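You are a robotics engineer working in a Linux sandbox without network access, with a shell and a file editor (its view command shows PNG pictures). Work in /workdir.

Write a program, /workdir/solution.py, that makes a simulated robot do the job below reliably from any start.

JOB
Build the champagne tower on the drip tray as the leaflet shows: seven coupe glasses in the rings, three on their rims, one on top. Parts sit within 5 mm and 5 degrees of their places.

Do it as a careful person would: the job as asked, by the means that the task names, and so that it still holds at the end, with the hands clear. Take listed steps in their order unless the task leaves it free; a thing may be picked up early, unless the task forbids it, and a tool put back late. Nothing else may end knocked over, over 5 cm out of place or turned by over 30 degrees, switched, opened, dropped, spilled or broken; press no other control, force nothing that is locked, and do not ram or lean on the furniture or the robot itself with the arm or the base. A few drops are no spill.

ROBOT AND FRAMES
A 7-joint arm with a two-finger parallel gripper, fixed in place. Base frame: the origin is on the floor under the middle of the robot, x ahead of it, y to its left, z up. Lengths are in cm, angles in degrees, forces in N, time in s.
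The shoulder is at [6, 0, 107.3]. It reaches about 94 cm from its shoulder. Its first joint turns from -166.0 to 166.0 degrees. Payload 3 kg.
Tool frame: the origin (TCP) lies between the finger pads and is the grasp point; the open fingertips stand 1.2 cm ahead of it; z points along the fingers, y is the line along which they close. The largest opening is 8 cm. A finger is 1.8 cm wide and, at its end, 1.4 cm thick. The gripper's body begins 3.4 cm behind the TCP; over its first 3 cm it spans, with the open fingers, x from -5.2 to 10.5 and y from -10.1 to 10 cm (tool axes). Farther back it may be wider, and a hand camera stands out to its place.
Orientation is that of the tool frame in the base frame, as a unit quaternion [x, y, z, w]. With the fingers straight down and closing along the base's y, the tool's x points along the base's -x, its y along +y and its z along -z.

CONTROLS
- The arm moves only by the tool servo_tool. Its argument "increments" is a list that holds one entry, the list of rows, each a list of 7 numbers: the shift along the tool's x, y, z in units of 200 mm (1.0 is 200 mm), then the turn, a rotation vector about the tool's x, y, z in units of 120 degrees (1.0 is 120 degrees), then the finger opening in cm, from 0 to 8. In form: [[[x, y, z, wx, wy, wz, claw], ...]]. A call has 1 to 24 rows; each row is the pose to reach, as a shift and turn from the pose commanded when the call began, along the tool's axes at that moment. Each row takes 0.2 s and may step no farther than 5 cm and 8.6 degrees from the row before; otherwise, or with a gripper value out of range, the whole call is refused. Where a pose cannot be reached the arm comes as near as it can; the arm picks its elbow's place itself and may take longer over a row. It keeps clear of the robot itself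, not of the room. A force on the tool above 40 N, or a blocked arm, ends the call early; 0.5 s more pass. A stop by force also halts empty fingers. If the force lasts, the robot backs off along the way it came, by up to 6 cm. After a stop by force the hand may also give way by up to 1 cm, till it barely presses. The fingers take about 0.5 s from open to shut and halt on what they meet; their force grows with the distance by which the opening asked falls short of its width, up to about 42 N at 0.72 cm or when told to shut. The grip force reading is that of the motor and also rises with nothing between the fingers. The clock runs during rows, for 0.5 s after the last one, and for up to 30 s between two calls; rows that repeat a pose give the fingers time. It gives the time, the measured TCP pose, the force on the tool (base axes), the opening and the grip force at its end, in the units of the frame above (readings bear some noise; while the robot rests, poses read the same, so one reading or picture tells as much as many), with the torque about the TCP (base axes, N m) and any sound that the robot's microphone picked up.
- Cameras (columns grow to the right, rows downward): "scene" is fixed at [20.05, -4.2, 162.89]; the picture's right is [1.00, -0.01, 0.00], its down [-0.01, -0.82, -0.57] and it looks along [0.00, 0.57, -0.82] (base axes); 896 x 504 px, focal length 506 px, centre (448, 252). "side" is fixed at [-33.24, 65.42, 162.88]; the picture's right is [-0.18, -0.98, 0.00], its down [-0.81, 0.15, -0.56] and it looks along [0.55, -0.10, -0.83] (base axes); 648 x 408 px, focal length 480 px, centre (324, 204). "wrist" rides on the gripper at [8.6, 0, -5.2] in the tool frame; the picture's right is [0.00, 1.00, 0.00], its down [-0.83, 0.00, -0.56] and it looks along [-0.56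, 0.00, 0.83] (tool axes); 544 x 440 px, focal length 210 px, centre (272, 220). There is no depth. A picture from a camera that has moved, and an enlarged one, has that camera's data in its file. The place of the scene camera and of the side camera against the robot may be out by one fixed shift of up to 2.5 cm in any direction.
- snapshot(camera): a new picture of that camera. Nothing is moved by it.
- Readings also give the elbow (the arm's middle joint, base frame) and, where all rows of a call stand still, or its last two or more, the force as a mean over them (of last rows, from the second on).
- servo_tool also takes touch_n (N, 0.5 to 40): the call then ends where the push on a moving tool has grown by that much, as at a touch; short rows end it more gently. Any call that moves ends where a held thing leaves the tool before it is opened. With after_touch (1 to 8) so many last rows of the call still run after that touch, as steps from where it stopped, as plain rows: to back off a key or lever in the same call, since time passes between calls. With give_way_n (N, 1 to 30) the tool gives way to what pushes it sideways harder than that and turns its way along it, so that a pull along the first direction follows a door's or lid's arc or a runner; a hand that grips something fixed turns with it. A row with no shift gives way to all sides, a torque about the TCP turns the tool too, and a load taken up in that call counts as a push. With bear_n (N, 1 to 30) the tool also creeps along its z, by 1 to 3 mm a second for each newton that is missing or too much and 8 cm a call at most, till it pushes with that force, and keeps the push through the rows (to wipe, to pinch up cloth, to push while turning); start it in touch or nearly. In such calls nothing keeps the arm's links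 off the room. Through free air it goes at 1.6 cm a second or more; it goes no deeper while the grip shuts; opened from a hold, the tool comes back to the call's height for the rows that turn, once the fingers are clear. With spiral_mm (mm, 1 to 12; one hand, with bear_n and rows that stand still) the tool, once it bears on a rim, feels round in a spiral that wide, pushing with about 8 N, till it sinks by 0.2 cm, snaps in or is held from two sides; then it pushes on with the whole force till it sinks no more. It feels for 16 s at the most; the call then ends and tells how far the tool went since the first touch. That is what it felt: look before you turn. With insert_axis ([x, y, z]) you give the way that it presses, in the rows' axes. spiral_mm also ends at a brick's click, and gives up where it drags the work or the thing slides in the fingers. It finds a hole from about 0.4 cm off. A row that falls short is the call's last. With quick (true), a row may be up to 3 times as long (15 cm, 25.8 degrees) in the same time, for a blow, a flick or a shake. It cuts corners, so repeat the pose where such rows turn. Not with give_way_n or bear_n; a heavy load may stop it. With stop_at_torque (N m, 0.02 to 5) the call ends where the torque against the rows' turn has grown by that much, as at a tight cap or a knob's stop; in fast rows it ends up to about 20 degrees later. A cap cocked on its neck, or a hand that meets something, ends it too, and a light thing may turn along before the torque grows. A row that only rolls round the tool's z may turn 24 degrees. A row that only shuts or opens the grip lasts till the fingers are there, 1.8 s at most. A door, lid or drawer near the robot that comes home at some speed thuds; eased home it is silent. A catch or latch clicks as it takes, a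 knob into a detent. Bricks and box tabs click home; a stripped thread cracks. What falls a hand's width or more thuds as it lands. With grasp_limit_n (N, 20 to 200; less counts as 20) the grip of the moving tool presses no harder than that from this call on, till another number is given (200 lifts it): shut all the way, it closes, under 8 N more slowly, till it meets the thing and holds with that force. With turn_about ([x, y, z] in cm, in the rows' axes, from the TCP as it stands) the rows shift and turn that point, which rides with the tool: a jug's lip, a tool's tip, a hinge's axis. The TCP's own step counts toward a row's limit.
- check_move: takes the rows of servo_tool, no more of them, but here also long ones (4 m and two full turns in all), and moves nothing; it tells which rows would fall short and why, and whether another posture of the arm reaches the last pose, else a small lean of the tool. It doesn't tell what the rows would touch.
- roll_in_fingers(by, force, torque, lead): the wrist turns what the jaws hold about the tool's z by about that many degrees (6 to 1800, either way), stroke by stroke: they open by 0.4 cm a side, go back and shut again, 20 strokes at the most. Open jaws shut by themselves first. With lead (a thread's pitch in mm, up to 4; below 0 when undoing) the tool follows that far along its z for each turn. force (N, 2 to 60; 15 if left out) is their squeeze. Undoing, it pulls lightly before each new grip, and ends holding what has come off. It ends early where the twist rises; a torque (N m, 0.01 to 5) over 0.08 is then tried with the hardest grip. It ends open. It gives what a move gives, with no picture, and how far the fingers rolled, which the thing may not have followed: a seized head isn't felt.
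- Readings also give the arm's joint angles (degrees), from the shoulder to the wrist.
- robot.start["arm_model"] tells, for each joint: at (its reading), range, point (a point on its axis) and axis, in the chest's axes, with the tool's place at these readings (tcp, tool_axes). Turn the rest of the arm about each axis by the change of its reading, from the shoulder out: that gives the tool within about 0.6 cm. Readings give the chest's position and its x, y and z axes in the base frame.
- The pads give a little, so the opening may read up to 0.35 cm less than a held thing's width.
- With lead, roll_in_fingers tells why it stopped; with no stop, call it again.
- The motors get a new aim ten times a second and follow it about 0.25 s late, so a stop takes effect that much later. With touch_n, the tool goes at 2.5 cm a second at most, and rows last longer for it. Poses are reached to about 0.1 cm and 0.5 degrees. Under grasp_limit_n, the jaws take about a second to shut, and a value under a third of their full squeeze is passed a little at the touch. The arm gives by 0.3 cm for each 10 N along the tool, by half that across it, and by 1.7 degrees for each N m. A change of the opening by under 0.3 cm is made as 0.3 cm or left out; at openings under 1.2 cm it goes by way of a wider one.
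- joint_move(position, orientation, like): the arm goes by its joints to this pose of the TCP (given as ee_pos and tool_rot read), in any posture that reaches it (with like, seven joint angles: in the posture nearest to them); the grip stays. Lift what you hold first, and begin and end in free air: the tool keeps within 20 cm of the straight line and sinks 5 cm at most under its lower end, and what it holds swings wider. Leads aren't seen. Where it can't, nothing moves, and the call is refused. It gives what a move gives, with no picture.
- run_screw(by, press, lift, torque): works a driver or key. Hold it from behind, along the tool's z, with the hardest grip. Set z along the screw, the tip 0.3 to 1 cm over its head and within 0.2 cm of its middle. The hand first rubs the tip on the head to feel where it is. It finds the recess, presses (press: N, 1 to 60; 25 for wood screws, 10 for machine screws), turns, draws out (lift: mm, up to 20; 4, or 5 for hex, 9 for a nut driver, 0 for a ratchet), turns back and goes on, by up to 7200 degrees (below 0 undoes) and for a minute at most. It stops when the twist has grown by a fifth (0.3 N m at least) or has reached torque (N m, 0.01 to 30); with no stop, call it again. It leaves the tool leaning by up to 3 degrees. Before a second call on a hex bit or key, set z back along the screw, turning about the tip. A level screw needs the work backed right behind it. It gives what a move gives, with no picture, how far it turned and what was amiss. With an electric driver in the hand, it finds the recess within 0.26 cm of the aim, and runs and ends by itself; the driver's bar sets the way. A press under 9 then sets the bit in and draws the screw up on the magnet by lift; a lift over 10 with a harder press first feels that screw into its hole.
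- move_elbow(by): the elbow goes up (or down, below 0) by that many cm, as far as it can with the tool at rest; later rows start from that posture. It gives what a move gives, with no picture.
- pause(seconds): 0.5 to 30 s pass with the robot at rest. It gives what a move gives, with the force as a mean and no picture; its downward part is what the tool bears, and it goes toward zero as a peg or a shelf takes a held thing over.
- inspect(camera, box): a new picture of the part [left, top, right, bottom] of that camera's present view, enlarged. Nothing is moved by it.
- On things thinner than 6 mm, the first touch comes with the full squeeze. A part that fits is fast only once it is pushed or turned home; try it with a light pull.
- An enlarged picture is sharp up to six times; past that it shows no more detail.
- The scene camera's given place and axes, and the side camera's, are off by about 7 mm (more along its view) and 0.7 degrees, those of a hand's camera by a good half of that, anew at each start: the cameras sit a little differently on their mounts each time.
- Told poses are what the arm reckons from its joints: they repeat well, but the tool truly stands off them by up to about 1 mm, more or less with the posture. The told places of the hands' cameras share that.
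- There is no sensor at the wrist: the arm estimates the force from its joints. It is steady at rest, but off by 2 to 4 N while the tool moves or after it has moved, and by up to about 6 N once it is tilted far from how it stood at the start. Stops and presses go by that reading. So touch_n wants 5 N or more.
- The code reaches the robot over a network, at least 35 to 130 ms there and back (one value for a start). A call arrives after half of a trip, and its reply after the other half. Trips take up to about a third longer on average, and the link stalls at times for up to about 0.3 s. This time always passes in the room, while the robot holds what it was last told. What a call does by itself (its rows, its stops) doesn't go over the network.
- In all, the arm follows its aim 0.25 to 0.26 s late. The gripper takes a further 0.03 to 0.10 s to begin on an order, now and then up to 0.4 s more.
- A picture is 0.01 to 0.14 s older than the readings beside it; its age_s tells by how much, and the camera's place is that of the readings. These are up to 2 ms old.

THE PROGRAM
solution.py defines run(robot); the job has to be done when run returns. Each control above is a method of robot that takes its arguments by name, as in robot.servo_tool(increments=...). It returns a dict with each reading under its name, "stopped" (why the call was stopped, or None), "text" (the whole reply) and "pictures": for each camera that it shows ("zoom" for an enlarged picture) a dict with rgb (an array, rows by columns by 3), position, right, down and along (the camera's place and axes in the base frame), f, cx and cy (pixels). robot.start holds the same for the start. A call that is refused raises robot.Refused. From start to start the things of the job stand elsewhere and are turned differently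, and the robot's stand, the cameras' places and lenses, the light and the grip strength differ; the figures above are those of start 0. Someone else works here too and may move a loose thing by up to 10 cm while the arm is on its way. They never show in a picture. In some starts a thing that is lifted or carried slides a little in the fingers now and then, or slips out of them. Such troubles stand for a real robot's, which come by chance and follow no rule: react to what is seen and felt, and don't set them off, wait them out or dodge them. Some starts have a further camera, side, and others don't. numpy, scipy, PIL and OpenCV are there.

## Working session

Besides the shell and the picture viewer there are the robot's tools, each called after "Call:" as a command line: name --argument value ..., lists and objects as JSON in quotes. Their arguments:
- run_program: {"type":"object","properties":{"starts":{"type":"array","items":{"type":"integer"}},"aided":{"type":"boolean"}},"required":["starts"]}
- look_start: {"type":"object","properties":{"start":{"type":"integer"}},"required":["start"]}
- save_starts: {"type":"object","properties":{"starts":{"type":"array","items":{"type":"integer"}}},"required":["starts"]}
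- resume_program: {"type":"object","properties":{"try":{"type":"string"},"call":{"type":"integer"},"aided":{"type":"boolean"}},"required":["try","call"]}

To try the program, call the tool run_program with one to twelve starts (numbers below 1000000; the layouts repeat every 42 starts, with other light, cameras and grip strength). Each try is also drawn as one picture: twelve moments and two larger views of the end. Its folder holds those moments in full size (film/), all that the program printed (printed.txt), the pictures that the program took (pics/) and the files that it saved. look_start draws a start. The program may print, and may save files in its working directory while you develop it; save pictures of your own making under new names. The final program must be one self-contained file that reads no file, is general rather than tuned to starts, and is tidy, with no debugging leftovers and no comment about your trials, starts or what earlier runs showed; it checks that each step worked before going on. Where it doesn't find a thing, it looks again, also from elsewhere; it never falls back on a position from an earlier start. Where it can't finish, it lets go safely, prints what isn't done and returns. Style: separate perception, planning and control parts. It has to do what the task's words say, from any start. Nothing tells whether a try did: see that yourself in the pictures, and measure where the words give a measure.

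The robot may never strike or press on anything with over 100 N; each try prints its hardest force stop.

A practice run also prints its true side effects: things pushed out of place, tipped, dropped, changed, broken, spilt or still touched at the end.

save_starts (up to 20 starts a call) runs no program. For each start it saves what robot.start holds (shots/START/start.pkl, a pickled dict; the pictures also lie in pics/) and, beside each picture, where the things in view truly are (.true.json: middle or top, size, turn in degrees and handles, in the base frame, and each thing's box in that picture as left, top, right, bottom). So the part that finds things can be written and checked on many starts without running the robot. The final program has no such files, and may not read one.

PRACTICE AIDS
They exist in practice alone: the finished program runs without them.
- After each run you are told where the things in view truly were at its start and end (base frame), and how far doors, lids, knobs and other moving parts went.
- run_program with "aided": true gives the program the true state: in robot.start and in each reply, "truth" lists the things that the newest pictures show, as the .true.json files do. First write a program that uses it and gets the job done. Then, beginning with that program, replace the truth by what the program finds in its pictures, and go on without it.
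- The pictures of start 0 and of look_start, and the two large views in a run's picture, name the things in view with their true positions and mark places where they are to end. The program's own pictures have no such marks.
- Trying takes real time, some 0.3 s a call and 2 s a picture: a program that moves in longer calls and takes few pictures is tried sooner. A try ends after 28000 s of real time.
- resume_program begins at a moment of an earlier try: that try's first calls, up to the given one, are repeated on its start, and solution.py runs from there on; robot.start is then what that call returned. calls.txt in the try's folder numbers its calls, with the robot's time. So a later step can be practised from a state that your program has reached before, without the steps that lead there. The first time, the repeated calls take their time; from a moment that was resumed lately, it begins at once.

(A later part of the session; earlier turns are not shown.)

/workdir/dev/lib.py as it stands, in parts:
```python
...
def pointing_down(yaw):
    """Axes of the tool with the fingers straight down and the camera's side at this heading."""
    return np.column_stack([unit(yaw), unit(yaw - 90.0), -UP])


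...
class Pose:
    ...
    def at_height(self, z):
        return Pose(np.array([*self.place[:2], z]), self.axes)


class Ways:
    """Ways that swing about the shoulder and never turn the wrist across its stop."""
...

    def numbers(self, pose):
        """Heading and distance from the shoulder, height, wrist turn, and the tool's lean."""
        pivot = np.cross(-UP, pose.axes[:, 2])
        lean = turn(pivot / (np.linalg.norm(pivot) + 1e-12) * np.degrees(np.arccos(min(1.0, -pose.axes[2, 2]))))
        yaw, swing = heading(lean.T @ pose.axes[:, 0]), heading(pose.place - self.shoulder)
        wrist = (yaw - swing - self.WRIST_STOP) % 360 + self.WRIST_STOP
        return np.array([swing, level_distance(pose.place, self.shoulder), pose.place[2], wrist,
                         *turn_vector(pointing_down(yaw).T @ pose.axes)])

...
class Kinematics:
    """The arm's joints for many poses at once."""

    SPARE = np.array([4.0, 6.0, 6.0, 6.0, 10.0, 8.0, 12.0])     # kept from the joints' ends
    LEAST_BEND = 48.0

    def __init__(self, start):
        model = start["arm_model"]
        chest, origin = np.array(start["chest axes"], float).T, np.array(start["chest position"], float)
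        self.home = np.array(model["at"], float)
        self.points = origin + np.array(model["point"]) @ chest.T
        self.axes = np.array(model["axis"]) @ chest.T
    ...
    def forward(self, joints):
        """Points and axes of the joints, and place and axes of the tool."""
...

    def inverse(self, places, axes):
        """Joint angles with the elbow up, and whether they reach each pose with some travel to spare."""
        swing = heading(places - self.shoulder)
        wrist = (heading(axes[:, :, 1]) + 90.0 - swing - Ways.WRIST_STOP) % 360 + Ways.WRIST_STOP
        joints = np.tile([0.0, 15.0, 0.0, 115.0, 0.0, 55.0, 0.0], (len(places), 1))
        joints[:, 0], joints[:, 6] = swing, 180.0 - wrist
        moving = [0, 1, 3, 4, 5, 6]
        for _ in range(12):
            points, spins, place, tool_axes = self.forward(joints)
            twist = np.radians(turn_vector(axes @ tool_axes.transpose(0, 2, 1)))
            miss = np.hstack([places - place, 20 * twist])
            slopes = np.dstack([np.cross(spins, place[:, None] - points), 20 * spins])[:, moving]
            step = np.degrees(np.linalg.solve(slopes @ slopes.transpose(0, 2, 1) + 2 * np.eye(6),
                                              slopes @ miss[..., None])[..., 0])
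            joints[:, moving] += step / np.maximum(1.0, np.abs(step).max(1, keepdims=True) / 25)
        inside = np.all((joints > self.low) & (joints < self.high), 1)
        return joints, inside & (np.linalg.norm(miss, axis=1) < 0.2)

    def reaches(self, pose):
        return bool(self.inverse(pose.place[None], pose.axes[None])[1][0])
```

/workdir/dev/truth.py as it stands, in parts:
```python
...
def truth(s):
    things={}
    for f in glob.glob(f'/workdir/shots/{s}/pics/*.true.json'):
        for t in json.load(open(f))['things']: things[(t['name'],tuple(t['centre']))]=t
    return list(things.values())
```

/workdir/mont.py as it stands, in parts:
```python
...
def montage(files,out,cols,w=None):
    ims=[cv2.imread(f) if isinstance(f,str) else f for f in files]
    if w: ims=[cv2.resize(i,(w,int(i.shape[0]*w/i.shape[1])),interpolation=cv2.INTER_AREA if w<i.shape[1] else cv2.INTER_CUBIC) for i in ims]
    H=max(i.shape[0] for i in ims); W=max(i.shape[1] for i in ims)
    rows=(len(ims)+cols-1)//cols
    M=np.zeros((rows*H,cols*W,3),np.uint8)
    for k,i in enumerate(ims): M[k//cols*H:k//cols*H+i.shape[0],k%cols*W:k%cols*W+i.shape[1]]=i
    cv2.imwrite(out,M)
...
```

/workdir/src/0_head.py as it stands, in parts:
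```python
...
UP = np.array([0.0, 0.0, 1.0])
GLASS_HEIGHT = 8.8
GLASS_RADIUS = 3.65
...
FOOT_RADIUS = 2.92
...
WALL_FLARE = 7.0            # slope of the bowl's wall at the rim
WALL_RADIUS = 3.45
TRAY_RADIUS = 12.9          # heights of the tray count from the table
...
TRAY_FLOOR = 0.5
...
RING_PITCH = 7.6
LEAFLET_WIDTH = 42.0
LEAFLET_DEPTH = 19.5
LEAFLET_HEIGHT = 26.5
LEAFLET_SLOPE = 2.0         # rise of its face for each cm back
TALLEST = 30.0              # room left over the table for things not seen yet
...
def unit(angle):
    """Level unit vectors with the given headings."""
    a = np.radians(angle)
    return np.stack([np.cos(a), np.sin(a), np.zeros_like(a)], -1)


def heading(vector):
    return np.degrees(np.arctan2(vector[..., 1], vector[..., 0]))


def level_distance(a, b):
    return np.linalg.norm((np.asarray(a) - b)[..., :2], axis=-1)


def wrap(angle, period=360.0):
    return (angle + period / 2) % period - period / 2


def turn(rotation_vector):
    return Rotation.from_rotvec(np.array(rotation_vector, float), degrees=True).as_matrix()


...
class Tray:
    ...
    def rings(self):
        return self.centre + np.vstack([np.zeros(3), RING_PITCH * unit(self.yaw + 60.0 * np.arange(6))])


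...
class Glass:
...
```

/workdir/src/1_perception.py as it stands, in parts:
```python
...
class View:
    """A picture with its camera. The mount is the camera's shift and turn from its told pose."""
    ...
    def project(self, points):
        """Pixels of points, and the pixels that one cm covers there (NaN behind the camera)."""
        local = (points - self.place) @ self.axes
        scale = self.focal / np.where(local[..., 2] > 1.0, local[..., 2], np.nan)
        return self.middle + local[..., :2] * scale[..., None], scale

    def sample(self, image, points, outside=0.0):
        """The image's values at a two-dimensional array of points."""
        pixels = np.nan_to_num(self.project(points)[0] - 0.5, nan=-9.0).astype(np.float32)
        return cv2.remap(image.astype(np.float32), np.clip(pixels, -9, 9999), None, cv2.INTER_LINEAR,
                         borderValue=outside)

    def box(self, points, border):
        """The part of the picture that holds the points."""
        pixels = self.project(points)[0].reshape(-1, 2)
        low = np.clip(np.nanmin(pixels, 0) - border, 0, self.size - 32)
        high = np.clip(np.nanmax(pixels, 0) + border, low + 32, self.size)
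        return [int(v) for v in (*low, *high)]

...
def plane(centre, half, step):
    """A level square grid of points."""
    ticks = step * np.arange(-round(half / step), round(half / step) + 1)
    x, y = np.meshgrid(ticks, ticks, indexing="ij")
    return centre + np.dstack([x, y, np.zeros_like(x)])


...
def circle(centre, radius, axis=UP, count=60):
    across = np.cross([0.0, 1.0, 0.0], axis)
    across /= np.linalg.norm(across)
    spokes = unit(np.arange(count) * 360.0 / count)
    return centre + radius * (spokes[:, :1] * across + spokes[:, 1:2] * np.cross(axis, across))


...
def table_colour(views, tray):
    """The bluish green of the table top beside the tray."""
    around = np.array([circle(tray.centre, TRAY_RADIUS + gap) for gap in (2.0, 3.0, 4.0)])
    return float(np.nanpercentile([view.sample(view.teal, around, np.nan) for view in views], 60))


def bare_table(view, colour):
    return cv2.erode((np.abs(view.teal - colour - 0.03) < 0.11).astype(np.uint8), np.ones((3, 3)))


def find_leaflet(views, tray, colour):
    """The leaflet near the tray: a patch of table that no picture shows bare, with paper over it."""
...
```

```bash
cd /workdir && python - <<'EOF'
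import pickle
for s in (4,20):
    L=pickle.load(open(f'runs/009_start{s}/log.pkl','rb'))
    for j in L['J']: print(str(j)[:230])
    print()
EOF
grep -n -i -E "short|stop" runs/009_start0/calls.txt | cut -c1-300 | head; tail -5 runs/009_start0/calls.txt | cut -c1-200
```

```text
(0, 62, 58, [13.0, -10.2, 23.6, 135.1, 1.7, 19.5, -175.3])
(0, [13.0, -10.2, 23.6, 135.1, 1.7, 19.5, -175.3], [35.0, -9.3, 1.3, 135.0, -7.9, 19.7, -168.4], array([ 0.03, -0.03, -0.02]), 1.6, 'clock: 23.3\nee_pos: [52.64, 34.52, 112.03]\ntool_rot: [0.919, 0.258, 0.288, -0.081]\nwrist_force
(1, 66, 62, [43.7, -2.9, 9.7, 127.8, -7.3, 20.0, -169.1])
(2, 39, 38, [55.7, -50.6, 5.4, 167.0, 1.7, 28.6, -175.5])
(3, 30, 34, [62.0, -57.9, 4.6, 140.7, 2.8, 62.0, -178.1])
(4, 52, 48, [59.3, -32.3, 4.9, 126.0, 0.3, 51.5, -175.7])
(5, 70, 66, [50.6, -0.6, -0.1, 95.4, -3.8, 50.3, -172.9])
(6, 70, 66, [36.4, -0.4, -10.9, 95.0, -4.6, 50.7, -172.5])
(7, 45, 40, [37.6, -46.9, -4.4, 135.5, -10.2, 56.7, -167.7])
(8, 32, 34, [17.5, -58.9, -10.2, 140.1, -21.0, 65.1, -158.8])
(9, 59, 56, [27.4, -19.7, -20.4, 114.1, -15.5, 50.2, -164.8])
(1, [27.4, -19.7, -20.4, 114.1, -15.5, 50.2, -164.8], [27.4, -19.7, -20.4, 114.2, -15.5, 50.1, -164.8], array([-0.03, -0.02,  0.02]), 1.0, 'clock: 45.6\nee_pos: [61.98, 2.19, 132.04]\ntool_rot: [0.953, -0.025, 0.302, 0.008]\nwrist
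(10, 89, 78, [20.6, 28.5, -22.3, 56.6, 10.1, 61.9, -178.9])
(0, [20.6, 28.5, -22.3, 56.6, 10.1, 61.9, -178.9], [5.9, 27.0, 1.0, 56.9, -4.2, 61.5, -173.4], array([-0.06, -0.08,  0.1 ]), 1.6, 'clock: 49.4\nee_pos: [83.55, 8.09, 132.08]\ntool_rot: [0.954, 0.008, 0.3, -0.003]\nwrist_force: [-1
(11, 84, 78, [-6.4, 27.1, -3.2, 56.9, -2.0, 61.4, -174.4])
(12, 66, 62, [-11.5, -7.9, -7.8, 103.9, -5.6, 49.0, -171.8])
(13, 67, 64, [-7.1, 0.6, -4.3, 123.6, -8.0, 21.1, -168.2])
(14, 87, 84, [1.3, 37.6, 3.4, 69.4, -8.2, 38.2, -169.9])
(15, 73, 68, [6.3, 7.3, 6.2, 115.1, -9.0, 23.1, -167.8])

(1, [-4.0, -2.2, 21.1, 119.6, 0.9, 62.3, -170.6], [-4.0, -2.2, 21.1, 119.6, 0.9, 62.3, -170.5], array([0., 0., 0.]), 1.5, 'clock: 20.9\nee_pos: [57.4, 16.05, 108.06]\ntool_rot: [0.998, 0.063, 0.002, 0.0]\nwrist_force: [-0.3, 0')
(0, 67, 64, [1.9, 0.8, 26.1, 123.4, -8.0, 21.5, -168.4])
(0, [1.9, 0.8, 26.1, 123.4, -8.0, 21.5, -168.4], [1.9, 0.7, 26.1, 123.3, -7.9, 21.7, -168.6], array([ 0.03, -0.03,  0.1 ]), 1.8, 'clock: 24.9\nee_pos: [62.5, 30.12, 112.1]\ntool_rot: [0.936, 0.189, 0.292, -0.061]\nwrist_force: [-0
(1, 81, 76, [14.6, 23.0, 27.8, 95.4, -25.1, 30.4, -158.7])
(1, [14.6, 23.0, 27.8, 95.4, -25.1, 30.4, -158.7], [14.6, 23.0, 27.8, 95.4, -25.1, 30.4, -158.6], array([-0.01,  0.01,  0.02]), 1.0, 'clock: 27.9\nee_pos: [65.13, 47.62, 112.17]\ntool_rot: [0.912, 0.276, 0.291, -0.088]\nwrist_forc
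(2, 61, 58, [17.9, -11.9, 37.4, 135.0, 10.2, 20.1, -182.1])
(0, [17.9, -11.9, 37.4, 135.0, 10.2, 20.1, -182.1], [54.9, -9.4, 0.0, 135.1, -7.9, 19.8, -168.9], array([0.04, 0.05, 0.  ]), 2.0, 'clock: 32.3\nee_pos: [39.19, 47.54, 112.07]\ntool_rot: [0.863, 0.407, 0.271, -0.127]\nwrist_force: 
(3, 58, 54, [61.3, -21.8, 3.4, 117.3, -2.8, 49.9, -173.1])
(4, 75, 70, [53.4, 7.3, -1.7, 85.3, -3.6, 52.6, -173.3])
(5, 82, 78, [39.5, 26.6, -6.2, 57.9, 0.3, 60.5, -175.2])
(6, 66, 62, [34.1, -8.4, -17.2, 103.8, -8.5, 49.5, -169.9])
(7, 50, 46, [42.5, -36.1, -5.1, 128.7, -9.8, 52.7, -168.1])
(8, 25, 34, [45.6, -57.5, -2.4, 140.5, -8.7, 62.5, -168.7])
(9, 42, 38, [22.8, -51.8, -12.6, 136.4, -21.9, 61.7, -158.4])
(10, 70, 66, [24.3, -0.6, -36.1, 95.3, -4.6, 50.2, -172.4])
(0, [24.3, -0.6, -36.1, 95.3, -4.6, 50.2, -172.4], [24.3, -0.6, -36.0, 95.4, -4.7, 50.2, -172.4], array([-0.02,  0.03, -0.01]), 1.9, 'clock: 53.7\nee_pos: [70.44, -14.36, 132.06]\ntool_rot: [0.942, -0.146, 0.299, 0.045]\nwrist_for
(11, 56, 52, [10.9, -30.2, -30.4, 119.1, -28.3, 55.0, -156.2])
(1, [10.9, -30.2, -30.4, 119.1, -28.3, 55.0, -156.2], [2.3, -28.1, -24.3, 119.5, -22.7, 53.3, -160.0], array([0.02, 0.02, 0.01]), 1.2, 'clock: 57.1\nee_pos: [51.11, -25.88, 132.24]\ntool_rot: [0.911, -0.284, 0.286, 0.09]\nwrist_fo
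(12, 33, 34, [-9.6, -59.7, -13.1, 139.3, -26.5, 67.8, -153.9])
(13, 39, 38, [-6.0, -52.1, -19.0, 165.2, -34.7, 33.9, -150.0])
(14, 66, 62, [16.1, -3.1, -31.2, 127.3, -11.8, 20.7, -165.5])
(0, [16.1, -3.1, -31.2, 127.3, -11.8, 20.7, -165.5], [-0.1, -2.8, -15.1, 127.4, -9.7, 20.5, -167.0], array([-0.02, -0.02,  0.01]), 1.8, 'clock: 65.8\nee_pos: [65.9, -16.18, 112.14]\ntool_rot: [0.938, -0.168, 0.297, 0.052]\nwrist_f
(15, 60, 56, [8.0, -12.9, -6.8, 138.6, -12.5, 19.8, -165.2])

43 59.8 s snapshot
44 61.8 s servo_tool
45 62.0 s snapshot
46 64.0 s servo_tool
47 64.1 s snapshot
```

```bash
cd /workdir && cat src/0_head.py src/1_perception.py src/2_poses.py src/3a_kin.py > dev/lib.py && cat > dev/t_carve.py <<'EOF'
import sys,pickle,time,glob; sys.path.insert(0,'dev'); sys.path.insert(0,'.')
from lib import *; from truth import truth; from mont import montage
np.set_printoptions(precision=2,suppress=True,linewidth=200)
ims=[]
def draw(H,s,L,tray,V):
    S=5; im=cv2.resize(cv2.applyColorMap((H*8).astype(np.uint8),cv2.COLORMAP_JET),None,fx=S,fy=S,interpolation=cv2.INTER_NEAREST)
    px=lambda p:(int((p[1]-tray.centre[1]+65.5)*S),int((p[0]-tray.centre[0]+65.5)*S))
    T={(t['name'],tuple(t['centre'])):t for t in truth(s)+L['truth']}
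    for t in T.values():
        if 'yaw' not in t: continue
        if t['name'] in('coupe glass','drip tray'): cv2.circle(im,px(t['centre']),int(t['size'][0]/2*S),(255,255,255),1); continue
        Q=turn([0,0,t['yaw']])[:2,:2]
        cv2.polylines(im,[np.array([px(t['centre'][:2]+Q@np.array([i*t['size'][0],j*t['size'][1]])/2) for i,j in((1,1),(1,-1),(-1,-1),(-1,1))])],True,(255,255,255),1)
    for v in V: cv2.circle(im,px(v.place),3,(255,0,255),-1)
    cv2.circle(im,px([6,0]),8,(255,255,255),-1)
    return im
for s in (4,6,8,20,24):
    L=pickle.load(open(f'runs/009_start{s}/log.pkl','rb')); tray=Tray(*L['tray'])
    V=[View(p,L['mount']) for tag,p in L['log'] if tag in('pan','grid')]
    col=table_colour(V,tray); lf=find_leaflet(V,tray,col)
    print(s,lf,[(np.array(t['centre'])-9.65*unit(t['yaw']+90),t['yaw']+90) for t in L['truth'] if t['name']=='tower leaflet'])
    grid=plane(tray.centre,65,1.); levels=np.arange(5,30.5); free=np.zeros((131,131,len(levels)),int); seen=free.copy(); table=np.zeros((131,131),bool)
    for v in V:
        b=bare_table(v,col)
        hull=cv2.convexHull(np.nan_to_num(v.project(circle(tray.centre+UP,TRAY_RADIUS+0.5))[0]).astype(np.int32))
        if not np.isnan(v.project(circle(tray.centre,TRAY_RADIUS))[0]).any() and len(sys.argv)>1:
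            m=np.zeros_like(b); cv2.fillConvexPoly(m,hull,1); b|=m
        table|=v.sample(b,grid)>0.9
        for k,l in enumerate(levels): free[...,k]+=v.sample(b,grid+l*UP)>0.9
    H=np.where(free>0,0,levels+.5).max(2)
    ims.append(draw(H,s,L,tray,V))
ims.append(cv2.resize(np.dstack([table.astype(np.uint8)*255]*3),(655,655)))
montage(ims,'v/m2.png',3)
EOF
python dev/t_carve.py
```

```text
4 Leaflet(edge=array([75.43, 34.06, 74.07]), yaw=np.float64(44.0)) [(array([75.06, 33.8 , 87.3 ]), 44.0)]
6 Leaflet(edge=array([64.78, 19.75, 73.99]), yaw=np.float64(2.0)) [(array([64.66, 19.56, 87.3 ]), 2.0)]
8 Leaflet(edge=array([77.8 , 38.16, 74.02]), yaw=np.float64(45.0)) [(array([77.48, 38.38, 87.3 ]), 45.0)]
20 Leaflet(edge=array([75.64,  4.75, 74.12]), yaw=np.float64(1.0)) [(array([75.45,  5.13, 87.3 ]), 1.0)]
24 Leaflet(edge=array([33.75, 66.52, 74.06]), yaw=np.float64(44.0)) [(array([33.46, 66.8 , 87.3 ]), 44.0)]
```

View /workdir/v/m2.png

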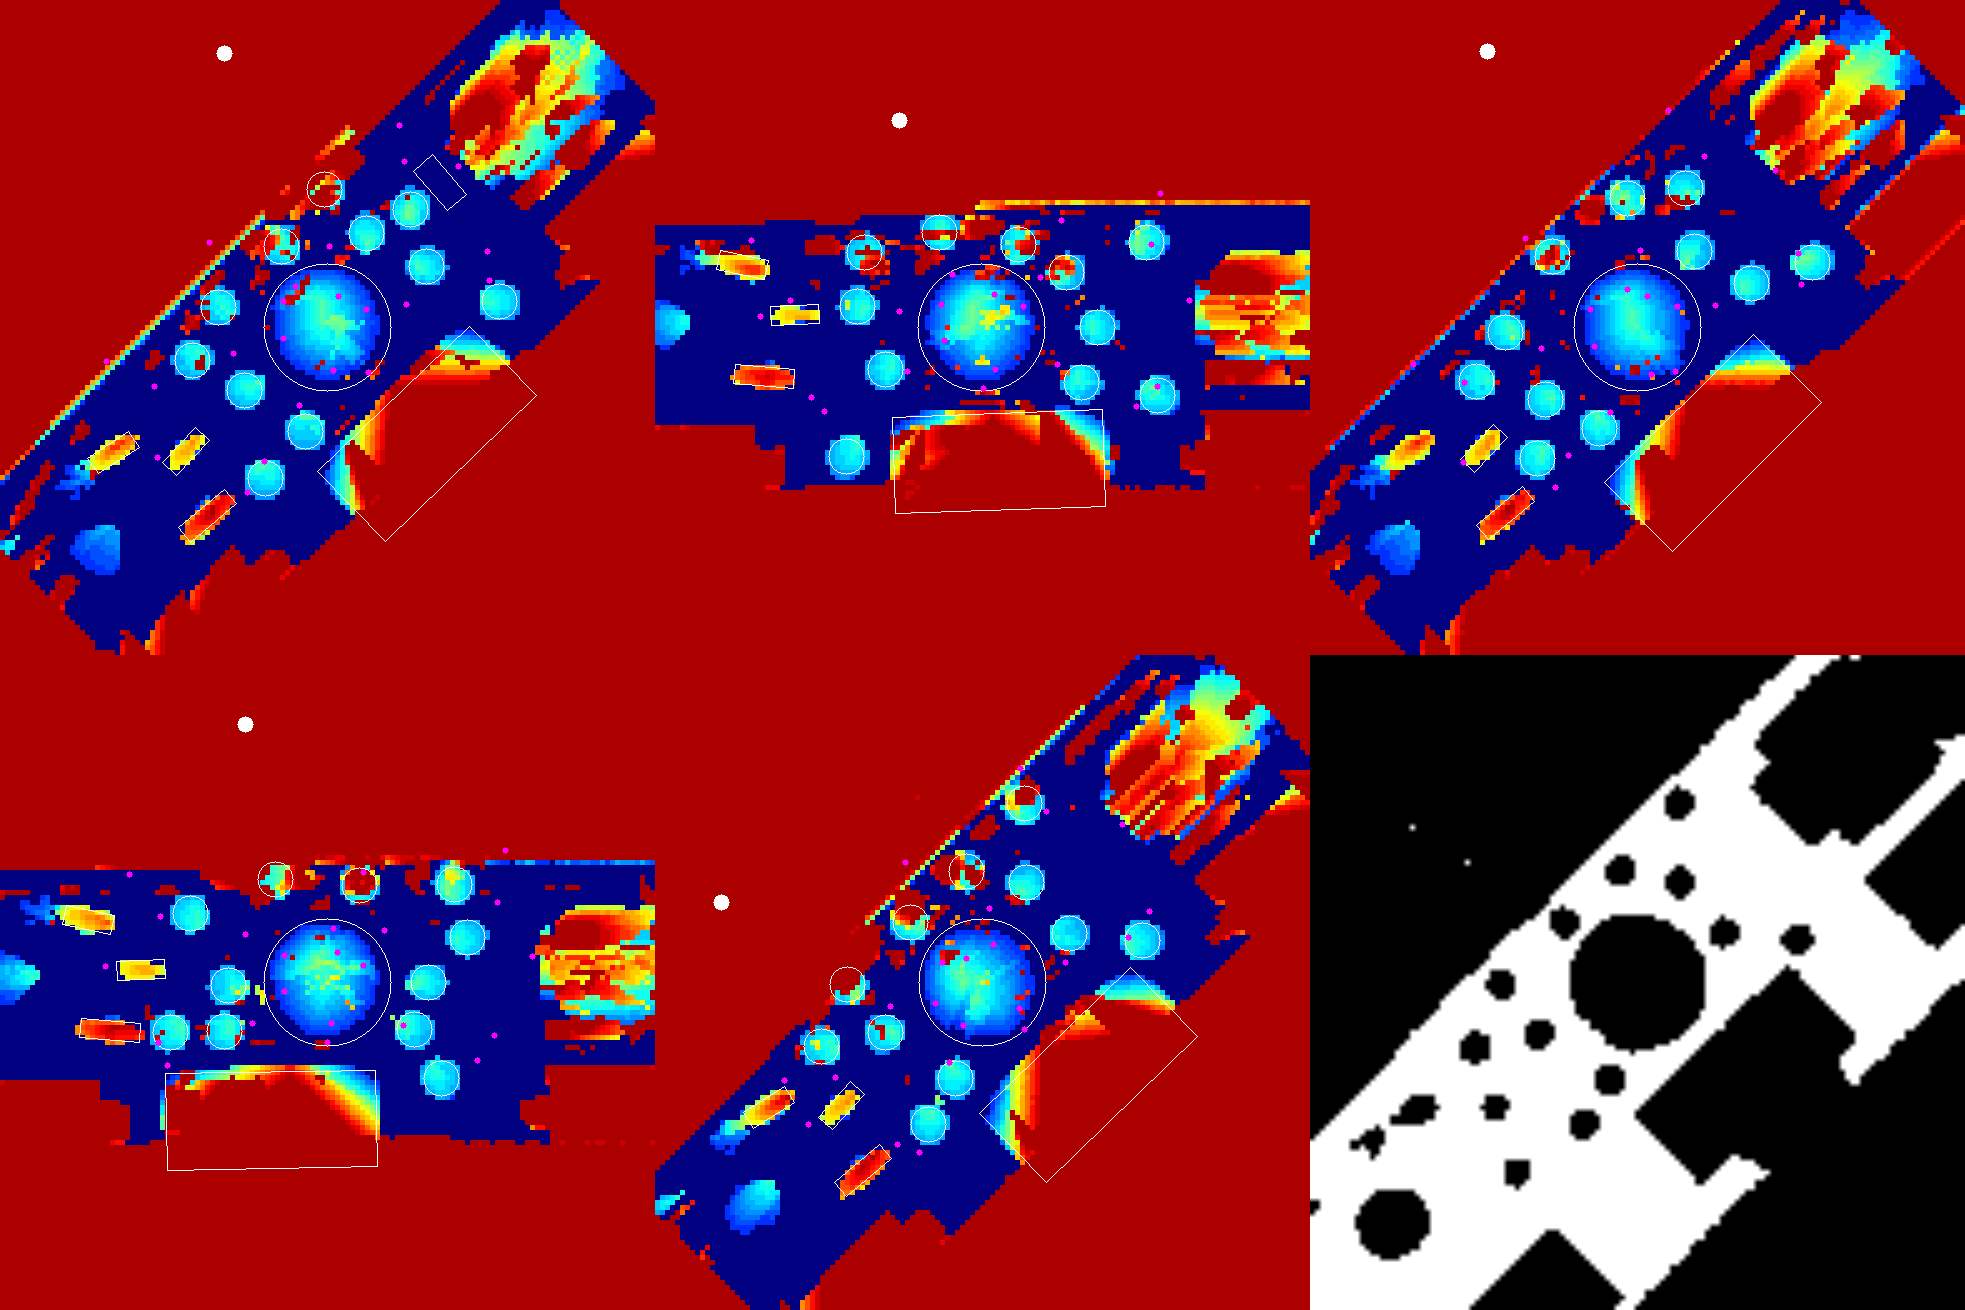

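```bash
cd /workdir && cat >> src/1_perception.py <<'EOF'


def map_heights(views, tray, leaflet, feet, colour, shoulder):
    """How high the things other than glasses stand, on a 1 cm grid about the tray.

    A cell is free once a picture shows the bare table behind it. Of the other cells those count
    that hide the table from several views, or that stand on a patch which is never seen bare.
    """
    grid, levels = plane(tray.centre, ROOM_HALF, 1.0), np.arange(5.0, TALLEST + 0.5)
    masks = [bare_table(view, colour) for view in views]
    table = ndimage.binary_opening(np.max([view.sample(mask, grid) for view, mask in zip(views, masks)], 0) > 0.9)

    def on_table(points):
        cells = np.moveaxis((points - grid[0, 0])[..., :2], -1, 0)
        return ndimage.map_coordinates(table, cells, order=0)

    free, hiding = np.zeros((2, *table.shape, len(levels)), int)
    for view, mask in zip(views, masks):
        height = view.place[2] - tray.centre[2]
        for index, level in enumerate(levels[levels < height - 1]):
            seen = view.sample(mask, grid + level * UP, np.nan)
            free[..., index] += seen > 0.9
            hiding[..., index] += (seen < 0.1) & on_table(view.place + (grid - view.place) * height / (height - level))
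    past_edge = np.any([on_table(shoulder + share * (grid - shoulder)) for share in np.linspace(0, 1, 80)], 0)
    along, back = np.abs((grid - leaflet.edge) @ unit(leaflet.yaw - 90.0)), (grid - leaflet.edge) @ unit(leaflet.yaw)
    known = (along < LEAFLET_WIDTH / 2 + 3) & (back > -3) & (back < LEAFLET_DEPTH)
    known |= level_distance(grid, tray.centre) < TRAY_RADIUS + 2
    for foot in feet:
        known |= level_distance(grid, foot) < GLASS_RADIUS + 1.2
    solid = (free == 0) & ((hiding >= 3) | (past_edge & ~table)[..., None]) & ~known[..., None]
    labels, _ = ndimage.label(solid)
    heights = np.where(solid & (np.bincount(labels.ravel())[labels] > 40), levels + 0.5, 0.0).max(2)
    paper = np.clip((back + 0.5) * LEAFLET_SLOPE, 0, LEAFLET_HEIGHT) * (along < LEAFLET_WIDTH / 2 + 0.5)
    return np.maximum(heights, paper * (back < LEAFLET_DEPTH))
EOF
sed -i 's/^TALLEST = 30.0 .*/TALLEST = 30.0              # room left over the table for things not seen yet\nROOM_HALF = 70              # how far from the tray the room is mapped/' src/0_head.py
sed -i 's/SPARE = np.array(\[4.0, 6.0, 6.0, 6.0, 10.0/SPARE = np.array([4.0, 6.0, 6.0, 3.5, 10.0/' src/3a_kin.py
cat > src/3b_plan.py <<'EOF'


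# ---------------------------------------------------------------------------------------------
# Planning: grips, clearances and transfers
# ---------------------------------------------------------------------------------------------

@dataclass(frozen=True)
class Grip:
    """A hold from above: across the bowl (side 0), or with the bowl's wall between the fingers."""
    side: int
    lean: float             # of the tool, about the line along which the fingers close

    @property
    def opening(self):
        return 2.4 if self.side else 8.0

    @property
    def closing(self):
        return 0.0 if self.side else 6.0

    def holds(self, width):
        return 0.08 < width < 0.8 if self.side else 6.6 < width < 7.5

    def pose(self, foot, yaw):
        flat = pointing_down(yaw)
        place = foot + (GLASS_HEIGHT - (0.5 if self.side else 0.8)) * UP + self.side * WALL_RADIUS * flat[:, 1]
        return Pose(place, flat @ turn([self.side * WALL_FLARE, 0.0, 0.0]) @ turn([0.0, self.lean, 0.0]))


GRIPS = [Grip(0, lean) for lean in (0, 12, -12, 24, -24, 35, -35)] + [Grip(1, 0), Grip(-1, 0)]
YAWS = np.arange(0.0, 360.0, 5.0)


@dataclass(frozen=True, eq=False)
class Transfer:
    source: np.ndarray
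    target: np.ndarray
    grip: Grip
    pick_yaw: float
    place_yaw: float


def box_points(low, high):
    """Points on the faces of a box."""
    ticks = [np.linspace(a, b, int((b - a) / 2.2) + 2) for a, b in zip(low, high)]
    points = np.stack(np.meshgrid(*ticks), -1).reshape(-1, 3)
    return points[np.any((points == low) | (points == high), 1)]


def finger_points(opening):
    return np.array([[x, side * (opening / 2 + share * thickness), z] for x in (-0.9, 0.0, 0.9) for side in (-1, 1)
                     for share in (0, 1) for z, thickness in ((1.2, 1.4), (-0.8, 1.8), (-3.0, 2.5))])


def glass_gap(points, feet):
    """The distance of points from the nearest glass."""
    gap = np.full(points.shape[:-1], 99.0)
    for foot in feet:
        out, above = level_distance(points, foot) - GLASS_RADIUS, points[..., 2] - foot[2] - GLASS_HEIGHT
        gap = np.minimum(gap, np.hypot(np.maximum(out, 0), np.maximum(above, 0)) + np.minimum(np.maximum(out, above), 0))
    return gap


class Space:
    """Rates poses by how clear the arm stays: below 0 is too close, 1 is at ease."""

    HAND = np.vstack([box_points((-3.3, -10.3, -10.0), (3.3, 10.3, -3.4)),
                      box_points((-5.2, -3.3, -10.0), (10.5, 3.3, -3.4))])
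    BASE_RADIUS = 9.0

    def __init__(self, kinematics, tray, heights):
        self.kinematics = kinematics
        grid = plane(tray.centre, ROOM_HALF, 1.0)
        self.origin = grid[0, 0]
        base = level_distance(grid, kinematics.shoulder) < self.BASE_RADIUS
        heights = np.where(base, kinematics.shoulder[2] - tray.centre[2] + self.BASE_RADIUS, heights)
        self.gaps = ndimage.distance_transform_edt(np.arange(70) > heights[..., None]) - 0.5

    def room_gap(self, points):
        return ndimage.map_coordinates(self.gaps, np.moveaxis(points - self.origin, -1, 0), order=1, mode="nearest")

    def arm_balls(self, joints):
        """Balls that cover the wrist and the forearm: middles and radii."""
        points, axes, _, tool_axes = self.kinematics.forward(joints)
        elbow, wrist, flange = points[:, 3], points[:, 4], points[:, 6]
        balls = [(flange - length * tool_axes[:, :, 2], 5.0) for length in (3, 8, 13)]
        balls += [(wrist + length * axes[:, 5], 5.5) for length in (-1.5, 3.5)]
        balls += [(wrist + share * (elbow - wrist) + aside * axes[:, 5], 6.0)
                  for share, aside in ((0.15, 4.0), (0.3, 3.0), (0.45, 0.0), (0.6, 0.0))]
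        return np.stack([middle for middle, _ in balls], 1), np.array([radius for _, radius in balls])

    def ease(self, poses, opening, feet, load=None):
        """The load is what the hand carries, as points in the tool's frame."""
        places, axes = np.array([p.place for p in poses]), np.array([p.axes for p in poses])
        joints, reached = self.kinematics.inverse(places, axes)
        ease = np.full(len(poses), -9.0)
        if not reached.any():
            return ease
        places, axes = places[reached], axes[reached]
        parts = [(finger_points(opening), 0.6), (self.HAND, 0.8)] + ([] if load is None else [(load, 1.5)])
        parts = [(places[:, None] + points @ axes.transpose(0, 2, 1), 0.0, least) for points, least in parts]
        parts.append((*self.arm_balls(joints[reached]), 1.5))
        ease[reached] = np.min([np.minimum(glass_gap(points, feet) - radii - least,
                                           (self.room_gap(points) - radii - 1.0) / 3).min(1)
                                for points, radii, least in parts], 0)
        return np.minimum(ease, 1.0)


def without(feet, foot):
    return [other for other in feet if np.linalg.norm(other - foot) > 2.0]


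class Planner:
    """Chooses the order of the places, and for each one a glass, a grip and a way."""

    def __init__(self, space, tray, leaflet):
        self.space, self.tray, self.leaflet = space, tray, leaflet
        self.ways = space.kinematics.ways

    def slots(self):
        """The tower's places in the leaflet's order. The outer rings end where the hand has most room."""
        centre, *outer = self.tray.rings() + TRAY_FLOOR * UP
        last = np.argmin([self.costs(ring, [centre, *outer]).min() + 0.01 * ring @ unit(self.leaflet.yaw)
                          for ring in outer])
        front = self.leaflet.yaw + 180.0
        front += wrap(self.tray.yaw + 30.0 - front, 60.0)
        second = centre + GLASS_HEIGHT * UP + RING_PITCH / np.sqrt(3) * unit(front + np.array([120.0, 240.0, 0.0]))
        return [centre, *outer[last + 1:], *outer[:last + 1], *second, centre + 2 * GLASS_HEIGHT * UP]

    def wrist_turns(self, foot):
        return self.ways.wrist_turn(YAWS, heading(foot - self.ways.shoulder))

    def costs(self, foot, feet, grips=GRIPS):
        """What it costs to hold a glass at this place, for each grip and yaw; infinite where it can't be done."""
        rows = []
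        for grip in grips:
            ease = self.space.ease([grip.pose(foot, yaw) for yaw in YAWS], grip.opening, without(feet, foot))
            cost = (1 - ease) ** 2 + 0.006 * abs(grip.lean) + 0.4 * abs(grip.side)
            rows.append(np.where(ease > 0, cost + 0.001 * np.abs(self.wrist_turns(foot) - 215.0), np.inf))
        return np.array(rows)

    def route(self, start, goal, opening, feet, heights, load=None):
        """The two upper corners of a way that rises, swings over and sinks; None if there is none."""
        for z in heights:
            if z < max(start.place[2], goal.place[2]) - 0.5:
                continue
            up, over = start.at_height(z), goal.at_height(z)
            shafts = self.ways.sample(start, up, 3.0, 10.0) + self.ways.sample(goal, over, 3.0, 10.0)
            if (self.space.kinematics.inverse(np.array([p.place for p in shafts]), np.array([p.axes for p in shafts]))[1].all()
                    and self.space.ease(self.ways.sample(up, over, 2.0, 8.0), opening, feet, load).min() > 0):
                return up, over
        return None

    def empty_route(self, start, goal, feet):
        heights = self.tray.centre[2] + np.array([34.0, 38.0, 30.0, 26.0, 22.0, 18.0, 15.0])
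        return self.route(start, goal, 8.0, feet, heights)

    def loaded_route(self, start, goal, grip, glass, feet):
        """The lowest clear way for the glass that the hand holds at the start."""
        outline = np.vstack([circle(glass.foot + height * glass.axis, radius, glass.axis, 12)
                             for height, radius in ((0.0, FOOT_RADIUS), (0.0, 1.0), (6.0, 3.3), (GLASS_HEIGHT, GLASS_RADIUS))])
        heights = max(start.place[2], goal.place[2]) + np.arange(3.0, 34.0, 2.0)
        return self.route(start, goal, grip.opening, feet, heights, (outline - start.place) @ start.axes)

    def best_transfer(self, sources, targets, feet):
        """The cheapest transfer between (place, costs) pairs that has a clear way, or None."""
        choices = []
        for source, pick_costs in sources:
            for target, place_costs in targets:
                twist = np.abs(self.wrist_turns(source)[:, None] - self.wrist_turns(target))
                total = pick_costs[:, :, None] + place_costs[:, None, :] + 0.002 * twist
                for grip, costs in zip(GRIPS, total):
                    i, j = np.unravel_index(costs.argmin(), costs.shape)
                    if np.isfinite(costs[i, j]):
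                        choices.append((costs[i, j], Transfer(source, target, grip, YAWS[i], YAWS[j])))
        for _, choice in sorted(choices, key=lambda pair: pair[0])[:12]:
            start, goal = choice.grip.pose(choice.source, choice.pick_yaw), choice.grip.pose(choice.target, choice.place_yaw)
            if self.loaded_route(start, goal, choice.grip, Glass(choice.source, UP), without(feet, choice.source)):
                return choice
        return None

    def next_transfer(self, slot, loose, built, spots):
        """Awkward glasses go first, while the tower is low: to the slot, or else to a free spot on the table."""
        feet = loose + built
        sources = [(foot, self.costs(foot, feet)) for foot in loose]
        direct = [(slot, self.costs(slot, feet))]
        awkward = [(foot, costs) for foot, costs in sources if self.is_awkward(foot)]
        handy = [(spot, self.costs(spot, feet)) for spot in spots
                 if awkward and not self.is_awkward(spot) and glass_gap(spot, feet) > GLASS_RADIUS + 1.0]
        return (self.best_transfer(awkward, direct, feet) or self.best_transfer(awkward, handy, feet)
                or self.best_transfer(sources, direct, feet))

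    def is_awkward(self, foot):
        """Whether the upright hand is ill at ease at this place, whichever way it turns."""
        return self.costs(foot, [], GRIPS[:1]).min() > 0.4
EOF
python - <<'EOF'
s=open('/workdir/src/2_poses.py').read()
s=s.replace('''    def numbers(self, pose):''','''    def wrist_turn(self, yaw, swing):
        return (yaw - swing - self.WRIST_STOP) % 360 + self.WRIST_STOP

    def numbers(self, pose):''')
s=s.replace('''        wrist = (yaw - swing - self.WRIST_STOP) % 360 + self.WRIST_STOP
        return np.array([swing, level_distance(pose.place, self.shoulder), pose.place[2], wrist,
''','''        return np.array([swing, level_distance(pose.place, self.shoulder), pose.place[2], self.wrist_turn(yaw, swing),
''')
open('/workdir/src/2_poses.py','w').write(s)
s=open('/workdir/src/3a_kin.py').read()
s=s.replace('''    def inverse(self, places, axes):
        """Joint angles with the elbow up, and whether they reach each pose with some travel to spare."""
''','''    def inverse(self, poses):
        """Joint angles with the elbow up, and whether they reach each pose with some travel to spare."""
        places, axes = np.array([pose.place for pose in poses]), np.array([pose.axes for pose in poses])
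''')
s=s.replace('''        wrist = (heading(axes[:, :, 1]) + 90.0 - swing - Ways.WRIST_STOP) % 360 + Ways.WRIST_STOP
''','''        wrist = self.ways.wrist_turn(heading(axes[:, :, 1]) + 90.0, swing)
''')
s=s[:s.index('\n    def reaches')]
open('/workdir/src/3a_kin.py','w').write(s)
s=open('/workdir/src/3b_plan.py').read()
s=s.replace('''        places, axes = np.array([p.place for p in poses]), np.array([p.axes for p in poses])
        joints, reached = self.kinematics.inverse(places, axes)
''','''        joints, reached = self.kinematics.inverse(poses)
''').replace('''        places, axes = places[reached], axes[reached]
''','''        _, _, places, axes = self.kinematics.forward(joints[reached])
''').replace('''self.space.kinematics.inverse(np.array([p.place for p in shafts]), np.array([p.axes for p in shafts]))[1]''','''self.space.kinematics.inverse(shafts)[1]''')
open('/workdir/src/3b_plan.py','w').write(s)
EOF
cat src/0_head.py src/1_perception.py src/2_poses.py src/3a_kin.py src/3b_plan.py > dev/lib.py
cat > dev/draw.py <<'EOF'
from lib import *
def draw(H,tray,T,extra=(),S=4):
    im=cv2.resize(cv2.applyColorMap((H*8).astype(np.uint8),cv2.COLORMAP_JET),None,fx=S,fy=S,interpolation=cv2.INTER_NEAREST)
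    px=lambda p:(int((p[1]-tray.centre[1]+ROOM_HALF+.5)*S),int((p[0]-tray.centre[0]+ROOM_HALF+.5)*S))
    for t in T:
        if 'yaw' not in t: continue
        if t['name'] in('coupe glass','drip tray'): cv2.circle(im,px(t['centre']),int(t['size'][0]/2*S),(255,255,255),1); continue
        Q=turn([0,0,t['yaw']])[:2,:2]
        cv2.polylines(im,[np.array([px(t['centre'][:2]+Q@np.array([i*t['size'][0],j*t['size'][1]])/2) for i,j in((1,1),(1,-1),(-1,-1),(-1,1))])],True,(255,255,255),1)
    for p in extra: cv2.circle(im,px(p),3,(255,0,255),-1)
    cv2.circle(im,px([6,0]),8,(255,255,255),-1)
    return im
EOF
cat > dev/t_plan.py <<'EOF'
import sys,pickle,time,glob; sys.path.insert(0,'dev'); sys.path.insert(0,'.')
from lib import *; from truth import truth; from mont import montage; from draw import draw
np.set_printoptions(precision=1,suppress=True,linewidth=200)
ims=[]
for s in (4,6,8,20,24):
    L=pickle.load(open(f'runs/009_start{s}/log.pkl','rb')); tray=Tray(*L['tray']); K=Kinematics(pickle.load(open(f'shots/{s}/start.pkl','rb')))
    V=[View(p,L['mount']) for tag,p in L['log'] if tag in('pan','grid')]
    col=table_colour(V,tray); lf=find_leaflet(V,tray,col)
    loose=[np.array([*t['centre'][:2],tray.centre[2]]) for t in truth(s) if t['name']=='coupe glass']
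    t=time.time(); H=map_heights(V,tray,lf,loose,col,K.shoulder); ims.append(draw(H,tray,truth(s)+L['truth']))
    P=Planner(Space(K,tray,H),tray,lf); slots=P.slots(); print(s,time.time()-t); built=[]; spots=[]
    if len(sys.argv)>1: continue
    for slot in slots:
        while 1:
            t=time.time(); T=P.next_transfer(slot,loose,built,spots)
            if T is None: print('NONE'); break
            a,b=T.grip.pose(T.source,T.pick_yaw),T.grip.pose(T.target,T.place_yaw); f=without(loose+built,T.source)
            r=P.loaded_route(a,b,T.grip,Glass(T.source,UP),f)
            print('  ',len(built),'stage' if T.target is not slot else '     ',T.grip,'r %.0f'%level_distance(T.source,K.shoulder),'psi %.0f %.0f'%(K.ways.numbers(a)[3],K.ways.numbers(b)[3]),P.space.ease([a,b],T.grip.opening,f),'z %.0f'%r[0].place[2],'%.1fs'%(time.time()-t))
            loose=without(loose,T.source); spots.append(T.source)
            if T.target is slot: built.append(slot); break
            loose.append(T.target)
montage(ims,'v/m2.png',3)
EOF
python dev/t_plan.py
```

```text
4 1.5288746356964111
   0       Grip(side=0, lean=24) r 85 psi 350 349 [0.4 1. ] z 94 1.9s
   1       Grip(side=0, lean=0) r 62 psi 216 216 [1. 1.] z 94 1.8s
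   2       Grip(side=0, lean=0) r 51 psi 156 156 [1. 1.] z 94 1.6s
   3       Grip(side=0, lean=0) r 59 psi 212 210 [1. 1.] z 94 1.5s
   4       Grip(side=0, lean=0) r 40 psi 254 254 [1. 1.] z 94 1.3s
   5       Grip(side=0, lean=0) r 67 psi 142 142 [1. 1.] z 94 1.2s
   6       Grip(side=1, lean=0) r 46 psi 208 210 [1. 1.] z 94 1.0s
   7       Grip(side=0, lean=0) r 48 psi 215 217 [1. 1.] z 94 0.8s
   8       Grip(side=0, lean=0) r 77 psi 253 255 [0.9 1. ] z 102 0.7s
   9       Grip(side=0, lean=0) r 34 psi 214 211 [0.7 1. ] z 102 0.6s
   10       Grip(side=0, lean=0) r 74 psi 132 134 [0.8 1. ] z 103 0.3s
6 1.5504579544067383
   0       Grip(side=0, lean=12) r 50 psi 213 213 [1. 1.] z 85 1.7s
NONE
   1       Grip(side=1, lean=0) r 38 psi 92 92 [0.3 0.6] z 94 1.9s
   2       Grip(side=0, lean=24) r 27 psi 145 165 [0.7 1. ] z 99 1.7s
   3       Grip(side=0, lean=0) r 76 psi 217 217 [1. 1.] z 93 1.5s
   4       Grip(side=0, lean=0) r 45 psi 262 265 [1. 1.] z 93 1.5s
   5       Grip(side=0, lean=12) r 34 psi 156 155 [1.  0.6] z 93 1.4s
   6       Grip(side=0, lean=0) r 55 psi 216 214 [1. 1.] z 94 1.4s
   7       Grip(side=0, lean=0) r 57 psi 216 215 [1. 1.] z 102 1.5s
   8       Grip(side=0, lean=0) r 64 psi 160 161 [1.  0.8] z 102 1.5s
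   9       Grip(side=0, lean=-12) r 68 psi 264 263 [0.9 1. ] z 103 1.4s
8 1.4901351928710938
   0       Grip(side=0, lean=-12) r 78 psi 273 271 [1. 1.] z 94 1.8s
   1       Grip(side=0, lean=0) r 41 psi 217 217 [1. 1.] z 94 1.7s
   2       Grip(side=0, lean=0) r 58 psi 144 143 [1. 1.] z 94 1.7s
   3       Grip(side=0, lean=0) r 79 psi 198 198 [1. 1.] z 94 1.7s
   4 stage Grip(side=0, lean=-24) r 82 psi 118 167 [0.2 1. ] z 93 1.8s
   4       Grip(side=0, lean=0) r 41 psi 242 242 [1. 1.] z 94 1.4s
   5       Grip(side=0, lean=0) r 48 psi 300 300 [1. 1.] z 94 1.2s
   6       Grip(side=1, lean=0) r 70 psi 214 211 [1. 1.] z 94 1.0s
   7       Grip(side=0, lean=0) r 56 psi 216 214 [1. 1.] z 94 0.8s
   8       Grip(side=0, lean=0) r 43 psi 242 243 [1. 1.] z 102 0.7s
   9       Grip(side=0, lean=0) r 66 psi 197 197 [1. 1.] z 102 0.6s
   10       Grip(side=0, lean=0) r 71 psi 251 251 [1. 1.] z 103 0.3s
20 1.490638017654419
   0       Grip(side=0, lean=-12) r 81 psi 226 222 [0.6 1. ] z 94 1.9s
   1       Grip(side=0, lean=12) r 52 psi 169 204 [0.5 0.6] z 94 1.8s
   2       Grip(side=0, lean=24) r 39 psi 181 110 [0. 1.] z 96 1.7s
   3       Grip(side=-1, lean=0) r 63 psi 83 166 [0.1 1. ] z 94 1.5s
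   4       Grip(side=0, lean=0) r 39 psi 215 216 [1. 1.] z 94 1.3s
   5       Grip(side=0, lean=0) r 63 psi 270 270 [1. 1.] z 94 1.3s
   6       Grip(side=1, lean=0) r 70 psi 214 212 [1. 1.] z 94 1.3s
   7       Grip(side=0, lean=0) r 62 psi 214 212 [1. 1.] z 94 1.2s
   8       Grip(side=0, lean=0) r 61 psi 214 214 [1. 1.] z 102 1.4s
   9       Grip(side=0, lean=0) r 53 psi 167 166 [1. 1.] z 102 1.4s
NONE
24 1.4643304347991943
   0       Grip(side=0, lean=12) r 42 psi 143 147 [0.9 1. ] z 86 1.8s
   1       Grip(side=1, lean=0) r 85 psi 244 144 [0.8 0.8] z 94 1.7s
   2       Grip(side=0, lean=35) r 38 psi 276 99 [0.4 0.9] z 94 1.7s
   3       Grip(side=0, lean=0) r 49 psi 163 163 [1. 1.] z 94 1.8s
   4       Grip(side=0, lean=0) r 61 psi 216 217 [1. 1.] z 94 1.9s
   5       Grip(side=0, lean=0) r 70 psi 260 260 [1. 1.] z 94 1.8s
   6       Grip(side=1, lean=0) r 64 psi 199 196 [1. 1.] z 94 2.0s
   7       Grip(side=0, lean=0) r 58 psi 217 217 [1. 1.] z 94 2.2s
   8       Grip(side=0, lean=0) r 61 psi 217 215 [0.7 1. ] z 102 2.3s
   9       Grip(side=0, lean=0) r 35 psi 150 150 [1. 1.] z 102 2.5s
   10       Grip(side=0, lean=-35) r 30 psi 268 267 [0.6 1. ] z 103 1.4s
```

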